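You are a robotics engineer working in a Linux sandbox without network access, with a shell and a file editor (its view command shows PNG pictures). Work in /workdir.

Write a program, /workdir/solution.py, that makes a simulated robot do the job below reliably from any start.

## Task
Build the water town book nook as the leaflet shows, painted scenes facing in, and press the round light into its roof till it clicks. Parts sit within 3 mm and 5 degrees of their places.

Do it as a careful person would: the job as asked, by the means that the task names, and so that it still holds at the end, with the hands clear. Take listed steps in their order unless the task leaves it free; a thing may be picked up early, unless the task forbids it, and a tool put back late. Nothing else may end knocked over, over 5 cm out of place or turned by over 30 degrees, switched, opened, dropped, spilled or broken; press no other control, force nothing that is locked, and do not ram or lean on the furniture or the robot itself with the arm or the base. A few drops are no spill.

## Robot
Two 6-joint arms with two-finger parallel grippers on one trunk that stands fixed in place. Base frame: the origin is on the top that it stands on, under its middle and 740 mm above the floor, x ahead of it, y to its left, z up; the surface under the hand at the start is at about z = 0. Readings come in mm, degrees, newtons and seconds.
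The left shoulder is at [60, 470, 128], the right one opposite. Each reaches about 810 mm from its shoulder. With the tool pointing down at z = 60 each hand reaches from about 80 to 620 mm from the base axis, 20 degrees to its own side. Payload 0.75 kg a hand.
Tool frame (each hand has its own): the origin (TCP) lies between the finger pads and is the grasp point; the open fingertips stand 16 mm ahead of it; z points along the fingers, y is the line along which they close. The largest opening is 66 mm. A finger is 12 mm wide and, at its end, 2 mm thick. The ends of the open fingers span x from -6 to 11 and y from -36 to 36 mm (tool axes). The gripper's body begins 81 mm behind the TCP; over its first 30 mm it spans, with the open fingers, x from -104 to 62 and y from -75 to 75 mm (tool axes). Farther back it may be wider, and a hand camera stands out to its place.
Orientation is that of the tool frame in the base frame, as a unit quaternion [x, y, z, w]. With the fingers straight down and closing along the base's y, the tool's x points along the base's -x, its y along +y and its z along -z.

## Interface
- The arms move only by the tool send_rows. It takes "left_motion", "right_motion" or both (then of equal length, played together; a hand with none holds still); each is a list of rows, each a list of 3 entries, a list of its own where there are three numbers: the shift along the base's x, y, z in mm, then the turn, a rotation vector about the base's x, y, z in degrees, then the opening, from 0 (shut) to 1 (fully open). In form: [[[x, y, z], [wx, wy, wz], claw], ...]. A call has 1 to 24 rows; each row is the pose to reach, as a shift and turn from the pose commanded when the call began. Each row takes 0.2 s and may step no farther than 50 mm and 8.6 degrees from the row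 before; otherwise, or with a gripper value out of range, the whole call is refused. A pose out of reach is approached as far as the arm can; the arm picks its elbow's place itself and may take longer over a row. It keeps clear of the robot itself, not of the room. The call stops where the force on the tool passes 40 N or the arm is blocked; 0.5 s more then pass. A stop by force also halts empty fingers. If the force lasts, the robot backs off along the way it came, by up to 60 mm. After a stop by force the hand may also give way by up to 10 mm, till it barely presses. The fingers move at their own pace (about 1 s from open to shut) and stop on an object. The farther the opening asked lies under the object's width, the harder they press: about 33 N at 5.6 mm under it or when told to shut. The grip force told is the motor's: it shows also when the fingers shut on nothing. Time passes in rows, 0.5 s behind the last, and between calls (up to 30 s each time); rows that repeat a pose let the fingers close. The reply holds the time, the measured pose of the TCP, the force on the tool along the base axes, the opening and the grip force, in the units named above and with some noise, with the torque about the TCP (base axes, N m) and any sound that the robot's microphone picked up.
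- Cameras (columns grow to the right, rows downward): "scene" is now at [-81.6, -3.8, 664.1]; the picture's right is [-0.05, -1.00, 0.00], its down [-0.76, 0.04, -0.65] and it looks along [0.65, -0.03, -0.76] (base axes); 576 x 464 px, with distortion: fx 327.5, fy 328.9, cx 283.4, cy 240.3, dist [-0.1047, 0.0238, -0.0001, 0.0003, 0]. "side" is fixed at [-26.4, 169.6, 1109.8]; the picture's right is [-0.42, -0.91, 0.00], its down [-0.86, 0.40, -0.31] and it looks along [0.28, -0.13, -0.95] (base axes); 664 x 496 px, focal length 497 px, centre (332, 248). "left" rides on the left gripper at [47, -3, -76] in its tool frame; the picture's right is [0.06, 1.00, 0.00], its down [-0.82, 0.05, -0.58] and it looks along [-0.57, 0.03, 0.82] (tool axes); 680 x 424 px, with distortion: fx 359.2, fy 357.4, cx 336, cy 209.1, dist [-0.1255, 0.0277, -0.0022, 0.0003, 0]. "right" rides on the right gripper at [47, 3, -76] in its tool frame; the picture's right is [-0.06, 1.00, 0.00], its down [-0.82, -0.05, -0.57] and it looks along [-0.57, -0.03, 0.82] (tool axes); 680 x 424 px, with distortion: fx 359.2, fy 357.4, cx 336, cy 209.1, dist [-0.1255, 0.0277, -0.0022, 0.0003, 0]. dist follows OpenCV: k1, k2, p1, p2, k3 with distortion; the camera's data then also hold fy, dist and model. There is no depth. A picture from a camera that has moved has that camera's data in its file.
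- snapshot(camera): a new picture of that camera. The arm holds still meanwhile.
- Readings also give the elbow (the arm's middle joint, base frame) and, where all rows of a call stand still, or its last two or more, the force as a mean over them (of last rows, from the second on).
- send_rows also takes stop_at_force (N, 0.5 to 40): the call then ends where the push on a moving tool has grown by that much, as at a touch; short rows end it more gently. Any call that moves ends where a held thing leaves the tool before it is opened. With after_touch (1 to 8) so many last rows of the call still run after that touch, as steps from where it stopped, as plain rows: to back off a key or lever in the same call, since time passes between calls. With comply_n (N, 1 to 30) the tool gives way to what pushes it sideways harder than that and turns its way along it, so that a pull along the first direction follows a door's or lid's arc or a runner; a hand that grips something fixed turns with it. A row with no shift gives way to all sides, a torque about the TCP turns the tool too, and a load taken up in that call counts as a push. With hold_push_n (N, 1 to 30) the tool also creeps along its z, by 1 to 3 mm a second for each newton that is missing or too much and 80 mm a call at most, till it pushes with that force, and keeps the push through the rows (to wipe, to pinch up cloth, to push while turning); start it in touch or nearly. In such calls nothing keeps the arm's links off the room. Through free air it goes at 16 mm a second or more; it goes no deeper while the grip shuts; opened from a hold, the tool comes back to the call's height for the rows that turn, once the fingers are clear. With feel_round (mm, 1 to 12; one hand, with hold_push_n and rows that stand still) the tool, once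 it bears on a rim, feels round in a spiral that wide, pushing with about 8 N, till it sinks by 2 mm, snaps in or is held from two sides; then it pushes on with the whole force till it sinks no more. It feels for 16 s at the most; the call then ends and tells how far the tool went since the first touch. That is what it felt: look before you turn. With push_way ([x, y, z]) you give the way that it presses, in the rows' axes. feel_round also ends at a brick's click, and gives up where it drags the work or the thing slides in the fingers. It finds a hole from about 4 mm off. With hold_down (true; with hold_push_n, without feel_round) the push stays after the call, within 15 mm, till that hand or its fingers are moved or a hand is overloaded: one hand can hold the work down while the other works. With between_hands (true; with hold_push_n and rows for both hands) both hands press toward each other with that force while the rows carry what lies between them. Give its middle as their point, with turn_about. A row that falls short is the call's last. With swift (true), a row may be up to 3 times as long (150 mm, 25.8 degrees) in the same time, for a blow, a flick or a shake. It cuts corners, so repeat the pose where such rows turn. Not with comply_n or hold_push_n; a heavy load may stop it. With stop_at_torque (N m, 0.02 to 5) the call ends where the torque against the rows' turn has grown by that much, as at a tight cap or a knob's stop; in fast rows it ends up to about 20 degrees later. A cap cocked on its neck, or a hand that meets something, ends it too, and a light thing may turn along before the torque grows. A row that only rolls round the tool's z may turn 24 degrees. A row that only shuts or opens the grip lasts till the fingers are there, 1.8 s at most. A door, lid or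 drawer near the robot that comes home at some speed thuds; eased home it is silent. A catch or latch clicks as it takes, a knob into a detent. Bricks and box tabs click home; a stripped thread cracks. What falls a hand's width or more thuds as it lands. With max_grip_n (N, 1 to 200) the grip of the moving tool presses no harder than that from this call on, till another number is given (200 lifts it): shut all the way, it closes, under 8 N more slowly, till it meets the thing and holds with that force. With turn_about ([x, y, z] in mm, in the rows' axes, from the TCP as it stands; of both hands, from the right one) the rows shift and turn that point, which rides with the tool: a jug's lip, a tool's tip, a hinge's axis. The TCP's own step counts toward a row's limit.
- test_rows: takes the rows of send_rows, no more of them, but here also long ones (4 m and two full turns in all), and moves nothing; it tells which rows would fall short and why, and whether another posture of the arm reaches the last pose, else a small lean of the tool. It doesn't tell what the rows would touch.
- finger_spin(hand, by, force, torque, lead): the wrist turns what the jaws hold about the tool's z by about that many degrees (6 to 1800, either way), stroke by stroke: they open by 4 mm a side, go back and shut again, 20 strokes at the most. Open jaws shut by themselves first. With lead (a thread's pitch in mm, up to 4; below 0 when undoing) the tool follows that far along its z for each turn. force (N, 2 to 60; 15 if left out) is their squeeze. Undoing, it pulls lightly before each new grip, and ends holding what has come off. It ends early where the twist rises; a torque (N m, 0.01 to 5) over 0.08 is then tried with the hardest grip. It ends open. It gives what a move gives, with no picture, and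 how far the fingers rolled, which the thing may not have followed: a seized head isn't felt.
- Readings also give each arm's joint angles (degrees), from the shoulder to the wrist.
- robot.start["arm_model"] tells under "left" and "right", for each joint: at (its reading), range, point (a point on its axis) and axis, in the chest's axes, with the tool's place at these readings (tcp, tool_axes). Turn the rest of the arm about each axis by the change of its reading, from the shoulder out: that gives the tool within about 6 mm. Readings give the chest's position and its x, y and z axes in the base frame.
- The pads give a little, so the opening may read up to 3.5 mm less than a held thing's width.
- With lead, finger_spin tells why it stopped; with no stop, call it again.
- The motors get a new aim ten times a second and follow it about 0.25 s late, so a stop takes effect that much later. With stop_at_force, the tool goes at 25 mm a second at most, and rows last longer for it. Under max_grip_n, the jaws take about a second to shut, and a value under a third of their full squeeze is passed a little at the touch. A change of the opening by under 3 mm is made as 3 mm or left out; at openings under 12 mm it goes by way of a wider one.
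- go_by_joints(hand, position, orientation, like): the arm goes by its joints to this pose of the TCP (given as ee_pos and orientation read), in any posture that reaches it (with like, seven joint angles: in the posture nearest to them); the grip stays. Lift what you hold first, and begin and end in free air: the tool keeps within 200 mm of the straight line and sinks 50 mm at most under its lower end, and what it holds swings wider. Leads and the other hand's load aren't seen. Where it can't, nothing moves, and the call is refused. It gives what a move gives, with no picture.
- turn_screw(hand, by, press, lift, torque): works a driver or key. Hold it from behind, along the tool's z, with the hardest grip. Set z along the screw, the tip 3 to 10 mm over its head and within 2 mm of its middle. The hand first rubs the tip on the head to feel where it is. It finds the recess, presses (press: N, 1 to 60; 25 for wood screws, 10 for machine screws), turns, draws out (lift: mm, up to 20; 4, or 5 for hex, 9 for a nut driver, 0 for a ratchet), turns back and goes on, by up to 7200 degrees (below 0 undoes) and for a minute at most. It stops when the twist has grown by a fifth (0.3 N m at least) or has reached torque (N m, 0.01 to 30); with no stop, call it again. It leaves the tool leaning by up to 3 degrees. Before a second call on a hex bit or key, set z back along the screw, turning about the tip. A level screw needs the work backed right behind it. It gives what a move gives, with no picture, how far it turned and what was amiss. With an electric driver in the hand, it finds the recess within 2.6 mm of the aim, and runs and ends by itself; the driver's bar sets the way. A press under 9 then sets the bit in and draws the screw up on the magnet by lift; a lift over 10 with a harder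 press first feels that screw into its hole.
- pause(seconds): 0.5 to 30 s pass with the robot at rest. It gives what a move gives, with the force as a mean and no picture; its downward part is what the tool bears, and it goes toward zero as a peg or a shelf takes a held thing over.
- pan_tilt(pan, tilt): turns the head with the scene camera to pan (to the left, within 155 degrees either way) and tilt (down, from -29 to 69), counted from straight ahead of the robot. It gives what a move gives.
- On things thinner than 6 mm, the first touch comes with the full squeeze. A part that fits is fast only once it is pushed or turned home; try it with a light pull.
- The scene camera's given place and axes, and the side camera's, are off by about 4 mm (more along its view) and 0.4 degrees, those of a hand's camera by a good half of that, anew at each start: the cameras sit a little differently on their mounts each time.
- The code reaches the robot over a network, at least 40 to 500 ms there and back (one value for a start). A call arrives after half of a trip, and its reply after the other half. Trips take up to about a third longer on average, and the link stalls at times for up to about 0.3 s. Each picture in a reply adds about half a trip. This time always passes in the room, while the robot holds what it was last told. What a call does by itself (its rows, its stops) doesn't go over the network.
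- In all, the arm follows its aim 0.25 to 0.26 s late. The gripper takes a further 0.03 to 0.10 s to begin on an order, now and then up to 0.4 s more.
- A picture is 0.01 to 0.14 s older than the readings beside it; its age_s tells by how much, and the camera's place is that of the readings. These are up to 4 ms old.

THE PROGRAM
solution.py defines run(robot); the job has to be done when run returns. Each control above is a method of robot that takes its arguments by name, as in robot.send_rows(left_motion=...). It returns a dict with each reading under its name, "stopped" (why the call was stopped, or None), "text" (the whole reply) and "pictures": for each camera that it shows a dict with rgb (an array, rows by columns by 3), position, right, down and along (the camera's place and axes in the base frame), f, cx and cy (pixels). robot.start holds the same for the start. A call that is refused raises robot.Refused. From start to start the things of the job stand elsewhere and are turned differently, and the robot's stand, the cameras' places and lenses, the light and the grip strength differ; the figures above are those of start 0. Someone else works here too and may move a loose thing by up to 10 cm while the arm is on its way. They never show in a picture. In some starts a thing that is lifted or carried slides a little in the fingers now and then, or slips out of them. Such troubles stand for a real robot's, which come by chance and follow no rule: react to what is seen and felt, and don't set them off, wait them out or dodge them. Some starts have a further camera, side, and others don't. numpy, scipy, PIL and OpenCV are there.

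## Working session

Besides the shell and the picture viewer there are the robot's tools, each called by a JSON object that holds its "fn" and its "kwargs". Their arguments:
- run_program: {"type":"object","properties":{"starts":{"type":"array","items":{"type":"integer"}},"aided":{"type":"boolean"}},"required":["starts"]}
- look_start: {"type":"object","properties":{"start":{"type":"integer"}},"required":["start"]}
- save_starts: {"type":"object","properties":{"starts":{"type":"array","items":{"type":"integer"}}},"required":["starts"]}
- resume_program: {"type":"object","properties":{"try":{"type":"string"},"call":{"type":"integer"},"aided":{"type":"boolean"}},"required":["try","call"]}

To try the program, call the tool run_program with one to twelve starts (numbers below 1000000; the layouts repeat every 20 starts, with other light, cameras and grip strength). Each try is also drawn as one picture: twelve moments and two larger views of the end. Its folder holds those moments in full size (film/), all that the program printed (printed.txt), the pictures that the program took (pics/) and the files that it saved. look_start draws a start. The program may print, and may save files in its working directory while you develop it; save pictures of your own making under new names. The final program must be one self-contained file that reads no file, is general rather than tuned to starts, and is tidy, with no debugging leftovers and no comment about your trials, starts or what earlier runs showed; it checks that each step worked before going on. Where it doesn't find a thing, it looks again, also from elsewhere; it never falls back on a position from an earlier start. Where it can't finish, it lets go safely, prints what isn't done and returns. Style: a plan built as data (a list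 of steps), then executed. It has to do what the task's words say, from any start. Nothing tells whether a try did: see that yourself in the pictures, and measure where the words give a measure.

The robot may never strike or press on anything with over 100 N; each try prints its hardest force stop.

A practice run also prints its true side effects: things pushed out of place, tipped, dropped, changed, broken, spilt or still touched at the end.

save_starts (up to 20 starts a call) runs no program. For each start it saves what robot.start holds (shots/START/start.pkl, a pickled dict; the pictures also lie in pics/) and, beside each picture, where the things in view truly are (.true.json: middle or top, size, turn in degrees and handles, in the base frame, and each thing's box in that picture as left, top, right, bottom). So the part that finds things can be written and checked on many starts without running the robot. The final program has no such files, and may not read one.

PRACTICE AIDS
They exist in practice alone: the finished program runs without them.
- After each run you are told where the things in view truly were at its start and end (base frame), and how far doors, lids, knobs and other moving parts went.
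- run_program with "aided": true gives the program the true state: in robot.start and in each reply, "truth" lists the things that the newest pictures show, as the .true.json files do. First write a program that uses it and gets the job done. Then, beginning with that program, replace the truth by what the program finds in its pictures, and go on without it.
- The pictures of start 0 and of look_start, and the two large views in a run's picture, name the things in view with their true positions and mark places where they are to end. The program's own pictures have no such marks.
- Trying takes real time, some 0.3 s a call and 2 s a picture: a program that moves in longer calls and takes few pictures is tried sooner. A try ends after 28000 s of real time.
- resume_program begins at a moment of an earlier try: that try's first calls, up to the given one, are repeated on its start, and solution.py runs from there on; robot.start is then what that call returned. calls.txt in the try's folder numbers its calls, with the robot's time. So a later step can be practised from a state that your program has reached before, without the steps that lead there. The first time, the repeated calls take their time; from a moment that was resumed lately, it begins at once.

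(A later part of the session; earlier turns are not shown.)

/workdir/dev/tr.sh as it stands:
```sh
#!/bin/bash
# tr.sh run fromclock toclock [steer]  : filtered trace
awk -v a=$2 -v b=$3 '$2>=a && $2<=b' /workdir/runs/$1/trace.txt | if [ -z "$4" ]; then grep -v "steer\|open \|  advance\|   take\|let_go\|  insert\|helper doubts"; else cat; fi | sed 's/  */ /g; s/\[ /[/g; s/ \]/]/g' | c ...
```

```bash
cd /workdir && export OMP_NUM_THREADS=1 OPENBLAS_NUM_THREADS=1 && bash dev/tr.sh 013_start211 255 520 | head -70; cat dev/refit.py; cat dev/trace.py | sed -n 1,200p | cut -c1-220
```

```text
 91 255.0 locate o6 0.56 [4.7 -2.3 10.2] [2.7 -1.6 0.]
 91 255.0 locate o7 0.41 [-1. -1.2 -1.2] [-1. 0.7 0.]
 91 255.0 roll o8 23.7
 93 263.9 move tree right cost 4.3 lean 40 final
 96 271.6 locate o9 0.42 [-2.3 0.8 -5.] [-1.6 -1. 0.]
 99 274.6 locate o10 0.38 [-1.4 0.3 1.] [0.5 1.3 -0.]
 110 304.1 helper az 61 el 59 d 297
 113 305.2 study o11 [0.52 0.87] tip [-1.4 -1.2 28.6] [0.3 3.1 0.] ERR [0.2 -0.5 -1.5] -3 slip [-1.5 -0.5 5.1] [-0.8 -3. -0.6] cam [1.0, 1.9]
 113 305.2 roll o12 -0.1
 118 315.4 helper az 89 el 39 d 299
 120 315.4 study o13 [0.57 0.84] tip [0.2 0.5 18.5] [0.2 0. 1.4] ERR [0.2 -0.6 -0.5] -2 slip [0.3 -0.5 -1.] [0.4 -0.2 0.1] cam [0.6, 1.6, 2.1]
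 120 315.4 roll o14 1.3
 126 324.3 bear 6 moved [-0.6 0.2 -8.1] [-0.3 0.4 0.2] F [-0.9 -3.2 2.4] w 33.9
 129 328.7 bear 7 moved [0.5 -0.3 -0.1] [-0.3 -0.3 0.3] F [0.8 7.1 11.9] w 33.9
 132 329.8 study o15 [0.33 0.88] tip [-0.2 -1.1 -0.1] [-0.3 -0. 0.6] ERR [0.8 -0.8 -0.1] -1 slip [-0.5 -0. 0.1] [0.1 -0. 0.1] cam [0.8, 2.0]
 132 329.8 TROUBLE in dive the cameras do not make out the held tree
 132 329.8 recover
 135 336.5 find_again
 143 352.2 found 4 views; missing []
 145 361.7 move tree right cost 1.9 lean 10 final
 147 367.7 locate o16 0.4 [-1. -0.1 1.9] [1.4 -0.6 0.]
 150 370.8 locate o17 0.43 [0.5 -0.7 1.1] [0.1 -0.6 -0.]
 158 383.1 bear 8 moved [-0.3 -1.9 -1.5] [-0.2 0.1 0.] F [-0.6 -2.4 8.9] w 33.9
 159 385.0 bear 12 moved [-0. -0.2 0.] [0.1 0.1 -0.1] F [4.9 7.8 16.6] w 33.9
 160 386.8 bear 16 moved [-0.2 -1. 0.] [-0.2 0. -0.] F [2.5 4. 19.1] w 33.9
 161 388.6 bear 0 moved [-0.3 -0.1 0.2] [-0.1 0.1 0.] F [-2. -3.2 -0.1] w 33.9
 163 392.9 check
 166 394.0 study o18 [0.57 0.84] tip [-1.6 -2.8 8.8] [0.6 -0.7 1.2] ERR [-2.2 -3.3 8.8] 0 slip [0.6 1.3 2.] [-0.6 0.2 -0.] cam [0.0, 0.7]
 174 420.8 study o19 [0.22 0.84] tip [-0.7 -3.3 9.2] [0.8 -0.1 1.2] ERR [-0.7 -4. 9.2] 0 slip [1.6 0.8 2.3] [-0.4 0.8 -0.] cam [2.0, 0.6]
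 174 420.8 CHECK tree lost [-0.7 -3.3 9.2] [0.8 -0.1 1.2]
 174 420.8 find_again
 200 490.0 found 10 views; missing []
 202 498.7 move tree right cost 1.9 lean 10 final
 204 504.6 locate o20 0.44 [1.2 0.2 -3.] [0.9 0. 0.]
 207 507.7 locate o21 0.41 [-0.7 0.4 2.2] [-0.3 0.4 -0.]
 214 518.7 bear 8 moved [-0.1 -0.2 -0.2] [-0. -0. -0.] F [2.4 4. 13.8] w 33.9
# refit.py RUN[:n,n].. : refits dumped studies with the present source
import sys,glob,os,pickle,types
sys.path.insert(0,'/workdir/dev'); import build
exec(build.source()); np.set_printoptions(suppress=True,linewidth=200,precision=2)
_t=open('/workdir/dev/trace.py').read(); exec(_t[:_t.index("TR = {")])
def unpack(r): return dict(r,pictures={k:dict(v,rgb=cv2.imdecode(v['rgb'],1)) for k,v in r.get('pictures',{}).items()})
def restore(b,S):
    b.eyes.gains=dict(S['gains'])
    for n,(p,s) in S['parts'].items(): b.room.parts[n].pose,b.room.parts[n].state=p,s
    for a in b.arms:
        d=S['arms'][a.hand]; a.calibration.values,a.calibration.spread=d['values'],d['spread']; a.read,a.opening,a.hold=d['read'],d['opening'],d['hold']; a.load=d['load'] and b.room.parts[d['load']]
def studies(run,only=None):
    L=pickle.load(open(f'/workdir/runs/{run}/log.pkl','rb')); rob=types.SimpleNamespace(start=L[0][2]); b=Builder(rob)
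    for D in pickle.load(open(f'/workdir/runs/{run}/studies.pkl','rb')):
        if only and not only(D): continue
        views=[]
        for i,name,S in D['views']:
            restore(b,S); rob.snapshot=lambda camera: unpack(L[i][2]); views.append(b.eyes.take(name))
        restore(b,D['state']); yield b,views,D
def redo(b,views,D):
    seats=[b.room.parts[n] for n in D['seats']]; part=b.room.parts[D['part'][0]] if D['part'] else b.plinth
    if part.state=='held':
        f=Fitting(b,views[0].arm,seats,None); st=f.study(views,2.5 if D['reaches'][0]>20 else 1); kind='FS'[D['reaches'][0]<20] if len(views)==2 else 'T'
    elif D['part']: st=Study(b.room,views,{part:[part.pose,Unknown(np.eye(4),(1.5,1.5,4),2)]},seats); kind='C'
    else: st=Study(b.room,views,{},seats); kind='I'
    st.fit(D['reaches']); return st,part,kind
def err(st,part,T):
    t,p=T.get(NAMES[part.name]),T.get('nook plinth')
    if not(t and p): return np.zeros(4)
    mine=inv(st.plinth.pose)@st.pose(part)
    return np.r_[apply(mine,part.shape.middle)-np.array(t['centre'])+p['centre']+(0,0,11),0 if part.name=='light' else (heading(mine)-t['yaw']+p['yaw']+45)%90-45]
if __name__=='__main__':
    rows=[];ims=[]
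    for a in sys.argv[1:]:
        run,_,ns=a.partition(':')
        for d in sorted(glob.glob(f'/workdir/runs/{run}*')):
            d=d.split('/')[-1]
            for b,views,D in studies(d,ns and (lambda D:str(D['n']) in ns.split(',') or ns in D['part'])):
                st,part,kind=redo(b,views,D); e=err(st,part,D['truth']); m=[st.match([part]),st.match([st.plinth]+st.seats)]
                rows.append((part.name,kind,*m,*e))
                if ns or not st.shows(part) or min(m)<.42 or np.abs(e[:2]).max()>1.9 or abs(e[2])>2.4: print(d,D['n'],part.name,kind,np.round(m,2),e.round(1),'' if st.shows(part) else 'NOT SHOWN')
                if ns:
                    pose=st.pose(part); c=(apply(pose,part.tip)+apply(pose,part.shape.middle))/2+100*UP*(part is st.plinth)
                    ims+=[_closeup([s for s in st.sights if s.picture is v.picture],c,60+1.7*part.shape.radius,440) for v in views]
    for n in dict.fromkeys(r[0] for r in rows):
        A=np.array([r[2:] for r in rows if r[0]==n]); print('%-11s'%n,len(A),'match',A[:,:2].mean(0),'min',A[:,:2].min(0),'rms',np.sqrt((A[:,2:]**2).mean(0)))
    if ims: from sheet import sheet; sheet(ims[:9],3,'/workdir/v/a.png')
NAMES={'plinth':'nook plinth','leaflet':'book nook leaflet','tree':'willow tree','pagoda':'red pagoda','bridge':'arched bridge','boat':'canal boat','lamp':'lamp post','sky':'night sky panel','green wall':'green side wall
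# dev-only tracing: overlays and short notes
def _closeup(sights, centre, span, box=330):
    s0 = sights[0]; p = s0.picture; im = np.ascontiguousarray((255 * np.clip(p.rgb / 255., 0, 1) ** .7).astype(np.uint8)[:, :, ::-1])
    cam = links_of(s0.camera)[0]; q = apply(inv(cam), centre); c = p.pixels(q); z = box / (span * p.focal / np.linalg.norm(q))
    f = -1 if cam[2, 1] > 0 else 1
    M = np.array([[f * z, 0, box / 2 - f * z * c[0]], [0, f * z, box / 2 - f * z * c[1]]]); out = cv2.warpAffine(im, M, (box, box), flags=cv2.INTER_CUBIC)
    for s in sights:
        e = s.edges(1500)
        if not len(e): continue
        o, st = e.evidence(p, 3); good = (st * np.exp(-.5 * o**2)).max(1)
        for u, g in zip(e.pixels @ M[:, :2].T + M[:, 2], good): cv2.circle(out, (int(round(u[0])), int(round(u[1]))), 0, (0, 255, 0) if g > .25 else (255, 0, 255), -1)
    return out
TR = {'n': 0, 'log': open('trace.txt', 'w'), 'b': None}
def note(*a, loud=False):
    b = TR['b']; t = ' '.join(str(x) for x in a)
    TR['log'].write('%4d %6.1f %s\n' % (len(b.robot.log), b.robot.clock, t)); TR['log'].flush()
    if loud: print(t)
def _wrap(cls, name, after=None, before=None):
    f = getattr(cls, name)
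    def g(self, *a, **k):
        if before: before(self, *a, **k)
        try: r = f(self, *a, **k)
        except Trouble as e:
            if not getattr(e, 'noted', 0): note('TROUBLE in', name, e); e.noted = 1
            raise
        if after: after(self, r, *a, **k)
        return r
    setattr(cls, name, g)
def _six(s): return '%s %s' % (s[:3].round(1), (s[3:] / DEG).round(1))
def _save(ims, label):
    TR['n'] += 1; im = np.hstack(ims); cv2.putText(im, '%d %s' % (TR['n'], label), (3, 14), 0, .45, (0, 255, 255), 1); cv2.imwrite('o%03d.jpg' % TR['n'], im)
def _truth(st, part):
    T = {t['name']: t for e in TR['b'].robot.log[-3:] for t in e[2].get('truth', [])}; t = T.get(NAMES[part.name]); p = T.get('nook plinth')
    if not (t and p): return ''
    mine = inv(st.plinth.pose) @ st.pose(part)
    return 'ERR %s %.0f' % ((apply(mine, part.shape.middle) - np.array(t['centre']) + p['centre'] + (0, 0, 11)).round(1), (heading(mine) - t['yaw'] + p['yaw'] + 45) % 90 - 45)
def _lean(st, s): return (apply(inv(st.plinth.pose @ s.place) @ st.pose(s), s.top) - s.top).mean(0)[0].round(1).item()
def _study(st, r, *a, **k):
    part = next(iter(st.links)); pose = st.pose(part); centre = (apply(pose, part.tip) + apply(pose, part.shape.middle)) / 2
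    if part is st.plinth: centre = centre + 100 * UP
    m = [st.match([part]), st.match([st.plinth] + st.seats)]; pics = list(dict.fromkeys(s.picture for s in st.sights))
    _save([_closeup([s for s in st.sights if s.picture is p], centre, 60 + 1.7 * part.shape.radius) for p in pics], '%s %.2f %.2f' % (part.name, *m))
    g = st.goal(part); cams = list(dict.fromkeys(s.camera[0] for s in st.sights)); R = st.plinth.pose[:3, :3].T
    note('  study o%d' % TR['n'], np.round(m, 2), 'tip', (R @ (apply(pose, part.tip) - apply(g, part.tip))).round(1), (R @ as_six(pose @ inv(g))[3:] / DEG).round(1), _truth(st, part),
         'slip', *[_six(as_six(u.pose)) for u in st.links[part] if isinstance(u, Unknown) and u not in cams][:1], 'cam', [np.linalg.norm(as_six(inv(c.guess) @ c.pose)[:3]).round(1).item() for c in cams],
         *(['lean', [_lean(st, s) for s in st.seats]] if st.seats else []))
def _locate(b, part, views, *a, **k):
    try: _loc(b, part, views, *a, **k)
    finally:
        v = views[-1]; _save([_closeup([v.sight(part.shape, [part.pose])], apply(part.pose, part.shape.middle), 40 + 2 * part.shape.radius)], '%s %.2f' % (part.name, TR['match']))
        note('  locate o%d' % TR['n'], round(TR['match'], 2), _six(as_six(inv(TR['p']) @ part.pose)))
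_loc, Builder.locate, _mo = Builder.locate, _locate, match_of
def match_of(s): TR['match'] = _mo(s); return TR['match']
def _force(a): return np.array(TR['b'].robot.log[-1][2][a.hand + '_wrist_force'])
_wrap(Study, 'fit', _study)
_wrap(Builder, 'locate', None, lambda b, part, *a, **k: TR.update(p=part.pose))
_wrap(Arm, 'steer', lambda a, r, goal, point, w, *x: note('    steer', a.hand[0], _six(TR['m']), '->', _six(a.miss(goal, apply(a.pose, TR['pt']))), 'F', _force(a)),
      lambda a, goal, point, w, *x: TR.update(m=a.miss(goal, point), pt=apply(inv(a.pose), point)))
_wrap(Arm, 'bear', lambda a, r, point, n, **k: note('    bear', n, 'moved', (apply(a.pose, TR['pt']) - point).round(1), (as_six(a.pose @ inv(TR['p0']))[3:] / DEG).round(1), 'F', _force(a), 'w', a.opening),
      lambda a, point, n, **k: TR.update(pt=apply(inv(a.pose), point), p0=a.pose))
_wrap(Arm, 'open_to', lambda a, r, w: note('    open', a.hand[0], w, '->', a.opening))
_wrap(Builder, 'plan_move', lambda b, m, part: note('move', part.name, m.arm.hand, 'cost %.1f' % m.cost, 'lean', round(np.arccos(-m.tool[2, 2]) / DEG), 'final' if m.final else m.target[:3, 3].round()))
def _post(f, r, *a):
    e = apply(inv(f.scout.plinth.pose), (f.helper.pose @ f.helper.calibration.mount())[:3, 3]) - apply(inv(f.scout.plinth.pose) @ f.goal, f.part.tip)
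    note('  helper az %.0f el %.0f d %.0f' % (np.arctan2(e[1], e[0]) / DEG, np.arctan2(e[2], np.hypot(*e[:2])) / DEG, np.linalg.norm(e)))
_wrap(Fitting, 'post_helper', _post)
_wrap(Fitting, 'dive', lambda f, r, twist: note('  DIVE', f.part.name, twist, r, 'q3 %.0f' % (f.arm.joints[2] / DEG)))
_wrap(Builder, 'judge', lambda b, r, st, part: note('CHECK', part.name, part.state, _six(as_six(inv(st.goal(part)) @ st.pose(part))), loud=part.state != 'placed'))
_wrap(Scout, 'find', lambda b, r, parts, views, **k: note('found', len(views), 'views; missing', [p.name for p in parts if p.pose is None]))
_wrap(Eyes, 'roll', lambda e, r, part, pose, views, d: (_save([_closeup([v.sight(part.shape, [r], part.foot)], apply(r, (0, 0, 10)), 45) for v in views], 'roll'), note('  roll o%d' % TR['n'], round(heading(inv(pose) @ r)
for _n in ('take', 'let_go', 'lay_down', 'recover', 'find_again', 'read_roll', 'advance', 'inspect', 'press', 'check'): _wrap(Builder, _n, None, lambda *a, _n=_n, **k: note(' ', _n))
_wrap(Fitting, 'run')
def save_state(b, name):
    pickle.dump({'calls': len(b.robot.log) - 1, 'gains': b.eyes.gains, 'parts': {n: (p.pose, p.state) for n, p in b.room.parts.items()},
                 'arms': {a.hand: dict(cal=(a.calibration.values, a.calibration.spread, a.calibration.seen, a.calibration.mount_seen), aim=a.aim, trim=a.trim, claw=a.claw) for a in b.arms}}, open('state_%s.pkl' % name.re
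# dump of all studies, for offline refitting
def _state(b):
    return {'gains': dict(b.eyes.gains), 'parts': {n: (p.pose, p.state) for n, p in b.room.parts.items()},
            'arms': {a.hand: dict(values=a.calibration.values, spread=a.calibration.spread, read=a.read, opening=a.opening, load=a.load and a.load.name, hold=a.hold) for a in b.arms}}
TR['studies'] = []
def _took(e, view, name): view.dump = (len(TR['b'].robot.log) - 1, name, _state(TR['b']))
_wrap(Eyes, 'take', _took)
def _made(st, r, room, views, links, seats): st.dump = dict(views=[getattr(v, 'dump', None) for v in views], part=[p.name for p in links], seats=[s.name for s in seats], state=_state(TR['b']))
_wrap(Study, '__init__', _made)
def _fitted(st, r, reaches=(9, 4, 3)):
    T = {t['name']: t for e in TR['b'].robot.log[-3:] for t in e[2].get('truth', [])}
    TR['studies'].append(dict(st.dump, reaches=reaches, n=TR['n'], truth=T)); pickle.dump(TR['studies'], open('studies.pkl', 'wb'))
_wrap(Study, 'fit', _fitted)
```

```bash
cd /workdir && cat src/e_vision.py src/c_shape.py
```

```text
# ------------------------------------------------------------------ pictures

GRAZING = 0.12  # a face that is seen at a flatter slope than this hardly shows


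def look_up(image, pixels):
    """Values of an image at an array of (column, row) places."""
    places = np.ascontiguousarray(pixels, np.float32).reshape(len(pixels), -1, 2)
    values = cv2.remap(image, places, None, cv2.INTER_LINEAR, borderMode=cv2.BORDER_CONSTANT)
    return values.reshape(pixels.shape[:-1] + image.shape[2:])


def likeness(seen, paints):
    """From 0 to 1: may these colours be those paints, somewhere between shaded and lit?"""
    lit, shaded = COLOURS[paints, 0], COLOURS[paints, 1]
    share = np.clip((seen.sum(-1) - shaded.sum(-1)) / (lit - shaded).sum(-1), 0, 1)
    paint = shaded + share[..., None] * (lit - shaded)
    light = (seen * paint).sum(-1) / (paint * paint).sum(-1) + 1e-3
    tint = np.linalg.norm(seen - light[..., None] * paint, axis=-1) / (np.linalg.norm(seen, axis=-1) + 0.15)
    return np.where(paints == PAINT["any"], 1, 1 / (1 + (tint / 0.09) ** 2 + (np.log(light) / 0.4) ** 2) ** 2)


class Picture:
    """A picture with its lens distortion taken out, and the camera's pose as read."""

    def __init__(self, data, gain):
        height, width = data["rgb"].shape[:2]
        self.focal = float(data["f"])
        self.centre = np.array([data["cx"] + 36, data["cy"] + 20])
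        self.size = np.array([width + 72, height + 40])
        lens = np.array([[self.focal, 0, data["cx"]], [0, data.get("fy", self.focal), data["cy"]], [0, 0, 1]])
        plain = np.array([[self.focal, 0, self.centre[0]], [0, self.focal, self.centre[1]], [0, 0, 1]])
        maps = cv2.initUndistortRectifyMap(lens, np.array(data.get("dist", np.zeros(5)), float), None,
                                           plain, tuple(self.size.tolist()), cv2.CV_32FC1)
        rgb = np.ascontiguousarray(data["rgb"], np.uint8)
        rgb = cv2.remap(rgb, *maps, cv2.INTER_CUBIC, borderMode=cv2.BORDER_REPLICATE)
        self.rgb, self.gain = cv2.GaussianBlur(rgb, (0, 0), 0.8), gain
        self.valid = ((maps[0] > 3) & (maps[0] < width - 4) & (maps[1] > 3) & (maps[1] < height - 4))
        self.valid[[0, -1]] = self.valid[:, [0, -1]] = False
        axes = np.array([data["right"], data["down"], data["along"]], float).T
        self.read = frame(Rotation.from_matrix(axes).as_matrix(), data["position"])

    def colours(self, pixels):
        return look_up(self.rgb, pixels) * np.float32(self.gain / 255)

    def pixels(self, points):
        """Where points, given in the camera's frame, appear."""
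        return self.focal * points[..., :2] / np.maximum(points[..., 2:], 1) + self.centre

    def shows(self, pixels):
        column, row = np.moveaxis(np.clip(np.rint(pixels), 0, self.size - 1).astype(int), -1, 0)
        return self.valid[row, column]


class Edges:
    """The edge points of a shape that a camera sees, with their normals in the picture."""

    def __init__(self, picture, shape, pose, screens=(), most=500):
        """pose leads from the shape to the camera; screens are (shape, pose, swell) in the way."""
        eye = inv(pose)[:3, 3]
        facing = np.einsum("nj,nkj->nk", unit(eye - shape.points), shape.faces)
        front, back = facing.max(1), facing.min(1)
        index = np.flatnonzero(np.where(shape.marked, front > 0.2, (front > 0) & ((back <= 0) | shape.sharp)))
        points = apply(pose, shape.points[index])
        index = index[(points[:, 2] > 20) & picture.shows(picture.pixels(points))]
        thinning = max(1, round(len(index) / most / 1.5))
        index = index[::thinning]
        index = index[~shape.hides(eye, shape.points[index], -0.2)]
        for screen, screen_pose, swell in screens:
            into = inv(screen_pose)
            index = index[~screen.hides(into[:3, 3], apply(into @ pose, shape.points[index]), swell)]
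        main, marked = facing[index].argmax(1), shape.marked[index]
        fold = (back[index] > 0) & ~marked
        self.points = apply(pose, shape.points[index])
        broad = shape.widths[index] * facing[index] * picture.focal / self.points[:, 2:] > 4
        grazed = shape.sharp[index, None] & (facing[index] > 0) & (facing[index] < GRAZING)
        colours = np.where(broad & ~grazed, shape.colours[index], PAINT["any"])
        self.inside = np.choose(main, colours.T)
        self.outside = np.where(marked | fold, np.choose(1 - main, colours.T), PAINT["any"])
        self.crease = fold & (shape.colours[index, 0] == shape.colours[index, 1]) | grazed.any(1)
        self.pixels = picture.pixels(self.points)
        run = picture.pixels(self.points + 0.1 * shape.along[index] @ pose[:3, :3].T) - self.pixels
        normals = unit(run[:, ::-1] * (1, -1))
        within = np.where(fold[:, None], shape.points[index] - shape.faces[index, 1 - main], shape.within[index])
        inward = picture.pixels(apply(pose, within)) - self.pixels
        self.normals = normals * np.where((inward * normals).sum(1) > 0, -1, 1)[:, None]
        self.weight = (np.minimum(10 * np.linalg.norm(run, axis=1) * shape.length[index] * thinning, 12)
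                       * np.where(self.crease, 0.35, 1))
        x, y, z = self.points.T
        self.lever = picture.focal / z[:, None] * np.c_[
            self.normals, -(self.normals[:, 0] * x + self.normals[:, 1] * y) / z]

    def __len__(self):
        return len(self.points)

    def evidence(self, picture, reach):
        """Along each normal: the offsets of the steps in colour, and how well each suits this edge."""
        steps = np.arange(-reach - 3, reach + 4)
        places = self.pixels[:, None] + steps[:, None] * self.normals[:, None]
        side = 1.2 * self.normals[:, None, ::-1] * (1, -1)
        before, after = picture.colours(places - side), picture.colours(places + side)
        seen = (before + after + picture.colours(places)) / 3
        slope = np.linalg.norm(seen[:, 2:] - seen[:, :-2], axis=-1)
        low, here, high = slope[:, 1:-3], slope[:, 2:-2], slope[:, 3:-1]
        askew = np.linalg.norm(after - before, axis=-1)[:, 3:-3]
        inner, outer = (seen[:, :-6] + seen[:, 1:-5]) / 2, (seen[:, 6:] + seen[:, 5:-1]) / 2
        floor = 0.02 + 0.025 * np.linalg.norm(inner + outer, axis=-1)
        strength = here**2 / (here**2 + floor**2 + 3 * askew**2) * ((here >= low) & (here > high))
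        strength *= 0.03 + 0.97 * likeness(inner, self.inside[:, None])
        strength *= 0.03 + 0.97 * likeness(outer, self.outside[:, None])
        strength *= picture.shows(places[:, 3:-3])
        offsets = steps[3:-3] + np.clip(0.5 * (high - low) / np.maximum(2 * here - low - high, 1e-6), -0.5, 0.5)
        best = np.argsort(-strength, axis=1)[:, :5]
        return np.take_along_axis(offsets, best, 1), np.take_along_axis(strength, best, 1)


# ------------------------------------------------------------------ fitting shapes to pictures

class Unknown:
    """A pose to be found, with a first guess and how far that may be off (own axes; mm, degrees)."""

    def __init__(self, pose, mm=None, degrees=None, spread=None):
        self.pose, self.guess = pose.copy(), pose.copy()
        if spread is None:
            spread = np.diag(np.r_[np.broadcast_to(mm, 3), np.broadcast_to(degrees, 3) * DEG] ** 2)
        self.doubt = self.spread = spread


def links_of(links):
    """The pose at the end of a row of poses, and the pose of each unknown among them."""
    pose, places = np.eye(4), []
    for link in links:
        pose = pose @ (link.pose if isinstance(link, Unknown) else link)
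        if isinstance(link, Unknown):
            places.append((link, pose))
    return pose, places


def slopes_of(links, points, ways, unknowns):
    """How far points that ride on a row of poses go along given ways, as the unknowns change."""
    slopes = np.zeros((len(points), len(unknowns), 6))
    for unknown, pose in links_of(links)[1]:
        if unknown in unknowns:
            slopes[:, unknowns.index(unknown)] += np.c_[
                ways @ pose[:3, :3], np.cross(points - pose[:3, 3], ways) @ pose[:3, :3]]
    return slopes.reshape(len(points), 6 * len(unknowns))


def firmness_of(unknowns):
    return block_diag(*(np.linalg.inv(unknown.doubt) for unknown in unknowns))


@dataclass
class Sight:
    """One shape in one picture. Camera, shape and screens each lie at the end of a row of poses."""
    picture: Picture
    camera: list
    shape: Shape
    links: list
    screens: list = field(default_factory=list)
    match: float = 0.0
    length: float = 0.0

    def edges(self, most=500):
        back = inv(links_of(self.camera)[0])
        screens = [(shape, back @ links_of(links)[0], swell) for shape, links, swell in self.screens]
        return Edges(self.picture, self.shape, back @ links_of(self.links)[0], screens, most)

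    def slopes(self, edges, unknowns):
        """How each edge point moves along its normal as the unknowns change."""
        camera = links_of(self.camera)[0]
        points, ways = apply(camera, edges.points), edges.lever @ camera[:3, :3].T
        return slopes_of(self.links, points, ways, unknowns) - slopes_of(self.camera, points, ways, unknowns)

    def firmness(self, unknowns):
        """What this sight can be expected to tell of the unknowns."""
        edges = self.edges(120)
        slopes = self.slopes(edges, unknowns)
        return slopes.T @ (slopes * (edges.weight * ~edges.crease)[:, None]) / 16


def fit(sights, unknowns, reaches=(10, 4, 3)):
    """Moves the unknowns till the shapes' edges lie on those of the pictures. Returns how much speaks for the result."""
    size, firmness = 6 * len(unknowns), firmness_of(unknowns)
    for reach in reaches:
        found = [(sight, sight.edges()) for sight in sights]
        for sight in sights:
            sight.match = sight.length = 0.0
        found = [(sight, edges) for sight, edges in found if len(edges)]
        if not found:
            return 0.0
        slopes = np.vstack([sight.slopes(edges, unknowns) for sight, edges in found])
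        weight = np.concatenate([edges.weight for _, edges in found]) / 8
        offsets, strength = map(np.vstack, zip(*(edges.evidence(sight.picture, reach) for sight, edges in found)))
        drift = np.concatenate([as_six(inv(unknown.guess) @ unknown.pose) for unknown in unknowns])

        def settle(change, widths):
            for width in widths:
                miss = offsets - (slopes @ change)[:, None]
                chance = strength * np.exp(-0.5 * (miss / width) ** 2)
                total = chance.sum(1)
                trust = weight * total / (total + 0.12) / (0.25 + 0.5 * width**2)
                pull = (chance * miss).sum(1) / (total + 1e-9)
                normal = slopes.T @ (trust[:, None] * slopes) + firmness
                change = change + np.linalg.solve(normal, slopes.T @ (trust * pull) - firmness @ (drift + change))
            close = (strength * np.exp(-0.5 * (offsets - (slopes @ change)[:, None]) ** 2)).max(1)
            worth = 3 * weight @ close - 0.5 * (drift + change) @ firmness @ (drift + change)
            return worth, change, normal, close

        trials = [settle(np.zeros(size), np.geomspace(reach / 2.5, 0.9, 8))]
        if reach > 5:
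            scatter = np.linalg.inv(firmness + slopes.T @ slopes / len(slopes) * 8 / reach**2)
            starts = RNG.multivariate_normal(np.zeros(size), scatter, 300, method="eigh")
            some = slice(None, None, max(1, len(slopes) // 250))
            miss = offsets[some] - (starts @ slopes[some].T)[..., None]
            promise = (strength[some] / (1 + (miss / 2) ** 2)).max(-1) @ weight[some]
            trials += [settle(starts[k], np.geomspace(2.2, 0.9, 7)) for k in np.argsort(-promise)[:6]]
        _, change, normal, close = max(trials, key=lambda trial: trial[0])
        spread = np.linalg.inv(normal)
        for k, unknown in enumerate(unknowns):
            unknown.pose = unknown.pose @ nudge(change[6 * k:6 * k + 6])
            unknown.spread = spread[6 * k:6 * k + 6, 6 * k:6 * k + 6]
        for (sight, edges), part in zip(found, np.split(close, np.cumsum([len(e) for _, e in found])[:-1])):
            counted = edges.weight * ~edges.crease
            sight.length = counted.sum()
            sight.match = counted @ np.minimum(part / 0.5, 1) / max(sight.length, 1e-9)
    return weight @ (close - 0.25)


def match_of(sights):
    """The share of the edges that were found, in all these sights."""
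    return sum(sight.match * sight.length for sight in sights) / (sum(sight.length for sight in sights) + 30)


def slide(sight, span, stride=2):
    """Searches the picture around a sight for its outline: (agreement, shift in pixels)."""
    edges = sight.edges(90)
    if len(edges) < 8:
        return 0.0, np.zeros(2)
    steps = np.arange(-span, span + 1, stride)
    shifts = np.stack(np.meshgrid(steps, steps), -1).reshape(-1, 2)
    keep = ~edges.crease
    places = edges.pixels[keep, None] + shifts
    across = (1 + 0.8 * stride) * edges.normals[keep, None]
    inner, outer = sight.picture.colours(places - across), sight.picture.colours(places + across)
    step = ((inner - outer) ** 2).sum(-1)
    agree = (0.25 + 0.75 * step / (step + 0.01)) * likeness(inner, edges.inside[keep, None])
    agree *= likeness(outer, edges.outside[keep, None])
    score = edges.weight[keep] @ agree / edges.weight[keep].sum()
    return score.max(), shifts[score.argmax()].astype(float)


# ------------------------------------------------------------------ shapes

def block(x, y, z):
    """Corners of a box. Each extent is a (from, to) pair, or a width about zero."""
    spans = [s if np.ndim(s) else (-s / 2, s / 2) for s in (x, y, z)]
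    return np.array(list(itertools.product(*spans)), float)


def circle(radius, z, sides=32, at=(0, 0)):
    angles = np.arange(sides) * 2 * np.pi / sides
    return np.c_[at[0] + radius * np.cos(angles), at[1] + radius * np.sin(angles), np.full(sides, z)]


def turned(profile, sides=32, at=(0, 0)):
    """Corners of a round body, from (radius, height) pairs."""
    return np.vstack([circle(radius, z, sides, at) for radius, z in profile])


def tapered(profile, at=(0, 0)):
    """Corners of a square body, from (width, height) pairs."""
    return np.vstack([block(width, width, (z, z)) for width, z in profile]) + (*at, 0)


def slab(outline, thickness):
    """Corners of a sheet that lies across the x axis, from (y, z) pairs."""
    return np.array([(x, y, z) for x in (-thickness / 2, thickness / 2) for y, z in outline], float)


def mirrored(outline):
    return list(outline) + [(-y, z) for y, z in reversed(outline)]


def rectangle(x, y, z):
    """Outline of a flat box, corner after corner."""
    corners = np.unique(block(x, y, z), axis=0)
    return corners[[0, 1, 3, 2]]


def hull_of(corners):
    """Face planes (normal, offset) and edges (two ends, two faces) of a convex body."""
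    hull = ConvexHull(corners)
    _, first, face = np.unique(np.round(hull.equations * (300, 300, 300, 10)), axis=0,
                               return_index=True, return_inverse=True)
    edges = [(*np.delete(simplex, k), face[i], face[j])
             for i, simplex in enumerate(hull.simplices) for k, j in enumerate(hull.neighbors[i])
             if face[i] < face[j]]
    return hull.equations[first], np.array(edges)


class Shape:
    """Convex solids, with points along all the edges that a camera may see.

    A solid is (corners, colour). A coat (facing, from height, colour) repaints the faces that look
    one way. A mark is a flat figure on a face: (outline, facing, colour inside, colour around).
    Solids of the vague colour hide what is behind them, but have no edges to look for.
    """

    def __init__(self, solids, marks=(), coats=(), spacing=2.0, vague=None):
        self.solids = [corners for corners, _ in solids]
        self.corners = np.vstack(self.solids)
        self.middle = (self.corners.min(0) + self.corners.max(0)) / 2
        self.half = self.corners.max(0) - self.middle
        self.radius = np.linalg.norm(self.corners - self.middle, axis=1).max()
        hulls = [hull_of(corners) for corners in self.solids]
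        self.planes = np.vstack([planes for planes, _ in hulls])
        self.starts = np.cumsum([0] + [len(planes) for planes, _ in hulls[:-1]])
        paints = np.array([PAINT[colour] for _, colour in solids])
        lines = [(corners[a], corners[b], planes[[f, g], :3], corners.mean(0), paints[[k, k]], k)
                 for k, (corners, (planes, edges)) in enumerate(zip(self.solids, hulls))
                 for a, b, f, g in edges if solids[k][1] != vague]
        lines += [(a, b, [facing, facing], outline.mean(0), [PAINT[inside], PAINT[around]], -1)
                  for outline, facing, inside, around in marks
                  for a, b in zip(outline, np.roll(outline, 1, axis=0))]
        a, b, faces, within, colours, owner = (np.array(column) for column in zip(*lines))
        length = np.linalg.norm(b - a, axis=1)
        count = np.ceil(length / spacing).astype(int)
        line = np.repeat(np.arange(len(a)), count)
        share = np.concatenate([(np.arange(n) + 0.5) / n for n in count])
        points = a[line] + share[:, None] * (b - a)[line]
        twins = (paints == colours[line, :1]) & (np.arange(len(solids)) != owner[line, None])
        seam = np.zeros(len(line), bool)
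        for one, two in (faces[line].swapaxes(0, 1), faces[line, ::-1].swapaxes(0, 1)):
            seam |= (((self.depths(points + 0.2 * one - 0.3 * two) < 0) & twins).any(1)
                     & (self.depths(points + 0.2 * one + 0.3 * two) > 0).all(1))
        keep = (~seam | (owner[line] < 0)) & (self.depths(points) > -0.3).all(1)
        line, self.points = line[keep], points[keep]
        self.along, self.length = unit(b - a)[line], (length / count)[line]
        self.faces, self.within, self.colours = faces[line], within[line], colours[line]
        self.marked = owner[line] < 0
        self.sharp = (self.faces[:, 0] * self.faces[:, 1]).sum(1) < 0.6
        self.widths = np.full(self.colours.shape, 1e6)
        for facing, height, colour in coats:
            covered = (self.points[:, 2] >= height) & ~self.marked
            coated = (self.faces @ facing > 0.99) & covered[:, None]
            self.colours[coated] = PAINT[colour]
            self.widths[coated[:, ::-1]] = np.ptp(self.corners @ facing)

    def depths(self, points):
        """How far each point lies outside each solid (below zero: inside)."""
        heights = points @ self.planes[:, :3].T + self.planes[:, 3]
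        return np.maximum.reduceat(heights, self.starts, axis=1)

    def distances(self, points, care):
        """At least how far each point is from the shape; coarse beyond the distances cared for."""
        distance = np.linalg.norm(np.maximum(np.abs(points - self.middle) - self.half, 0), axis=1)
        near = distance < care
        exact = self.depths(points[near]).min(1)
        distance[near] = np.where(exact < 0, exact, np.maximum(exact, distance[near]))
        return distance

    def hides(self, eye, points, swell=0.0):
        """Which points lie behind this shape, seen from the eye."""
        rays = points - eye
        towards = self.middle - eye
        nearest = np.clip(rays @ towards / (rays**2).sum(1), 0, 1)
        hidden = np.linalg.norm(nearest[:, None] * rays - towards, axis=1) < self.radius + swell + 1
        slope = (rays[hidden] @ self.planes[:, :3].T).astype(np.float32)
        slope[np.abs(slope) < 1e-6] = 1e-6
        cross = (swell - self.planes[:, 3] - self.planes[:, :3] @ eye).astype(np.float32) / slope
        enter = np.maximum.reduceat(np.where(slope < 0, cross, 0), self.starts, axis=1)
        leave = np.minimum.reduceat(np.where(slope > 0, cross, 1), self.starts, axis=1)
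        hidden[hidden] = (np.maximum(enter, 0) < np.minimum(leave, 1)).any(1)
        return hidden
```

```bash
cd /workdir && export OMP_NUM_THREADS=1 OPENBLAS_NUM_THREADS=1 && python dev/refit.py 013_start211:15,18,19; grep -n "study\|CHECK" runs/013_start211/trace.txt | sed -n 6,16p | cut -c1-200
```

```text
013_start211 15 tree S [0.33 0.88] [ 0.8 -0.8 -0.1 -1.4] NOT SHOWN
013_start211 18 tree C [0.57 0.84] [-2.2 -3.3  8.8  0.2] 
013_start211 19 tree C [0.22 0.84] [-0.7 -4.   9.2  0.2] NOT SHOWN
tree        3 match [0.37 0.86] min [0.22 0.84] rms [1.38 3.01 7.36 0.85]
80: 174  420.8 CHECK tree lost [-0.7 -3.3  9.2] [ 0.8 -0.1  1.2]
100: 222  529.6   study o22 [0.33 0.83] tip [-1.1 -0.5  2.8] [  0.1   0.7 -33. ] ERR [ 0.4 -0.7  2.8] -34 slip [-0.4 -0.3 -0.7] [ 0.1 -0.2  0. ] cam [0.0, 0.6]
101: 229  555.0   study o23 [0.19 0.85] tip [-0.6 -0.5  2. ] [  0.   1. -33.] ERR [ 1.1 -0.8  2. ] -34 slip [-0.2 -0.8 -1.5] [ 0.4 -0.1  0. ] cam [1.9, 1.0]
102: 229  555.0 CHECK tree lost [-0.5  0.6  2. ] [  1.  -0. -33.]
122: 263  617.6   study o26 [0.33 0.83] tip [-1.3 -0.6  3.7] [  0.1   0.3 -30.1] ERR [-0.1 -0.7  3.7] -31 slip [-0.2 -0.1 -0.4] [ 0.  -0.1  0. ] cam [0.0, 0.8]
123: 272  645.0   study o27 [0.03 0.81] tip [-1.2  0.4  3.6] [ -0.4   0.2 -30.1] ERR [0.  0.6 3.6] -31 slip [ 0.7  0.3 -0.6] [-0.2  0.3 -0. ] cam [1.8, 1.1]
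124: 272  645.0 CHECK tree lost [0.4 1.2 3.6] [  0.2   0.4 -30.1]
145: 302  696.8   study o30 [0.55 0.84] tip [-1.3 -2.1  7.3] [ 0.8 -1.1 -1. ] ERR [-2.2 -2.8  7.3] -1 slip [ 0.6 -0.1  0.5] [-0.   0.3  0. ] cam [0.0, 0.9]
146: 311  723.9   study o31 [0.14 0.87] tip [-0.7 -2.3  8.2] [ 0.8 -0.8 -1. ] ERR [-1.4 -3.   8.2] -1 slip [ 0.5 -0.6  1.4] [0.3 0.2 0. ] cam [2.2, 0.5]
147: 311  723.9 CHECK tree lost [-2.3  0.7  8.2] [-0.8 -0.8 -1. ]
166: 339  772.3   study o34 [0.4  0.85] tip [-0.6  0.5  1.9] [ 3.5 -0.7 27.6] ERR [-0.5 -2.5  1.8] 28 slip [-0.3 -1.7 -2.9] [ 0.8 -0.2 -0. ] cam [0.0, 0.8]
```

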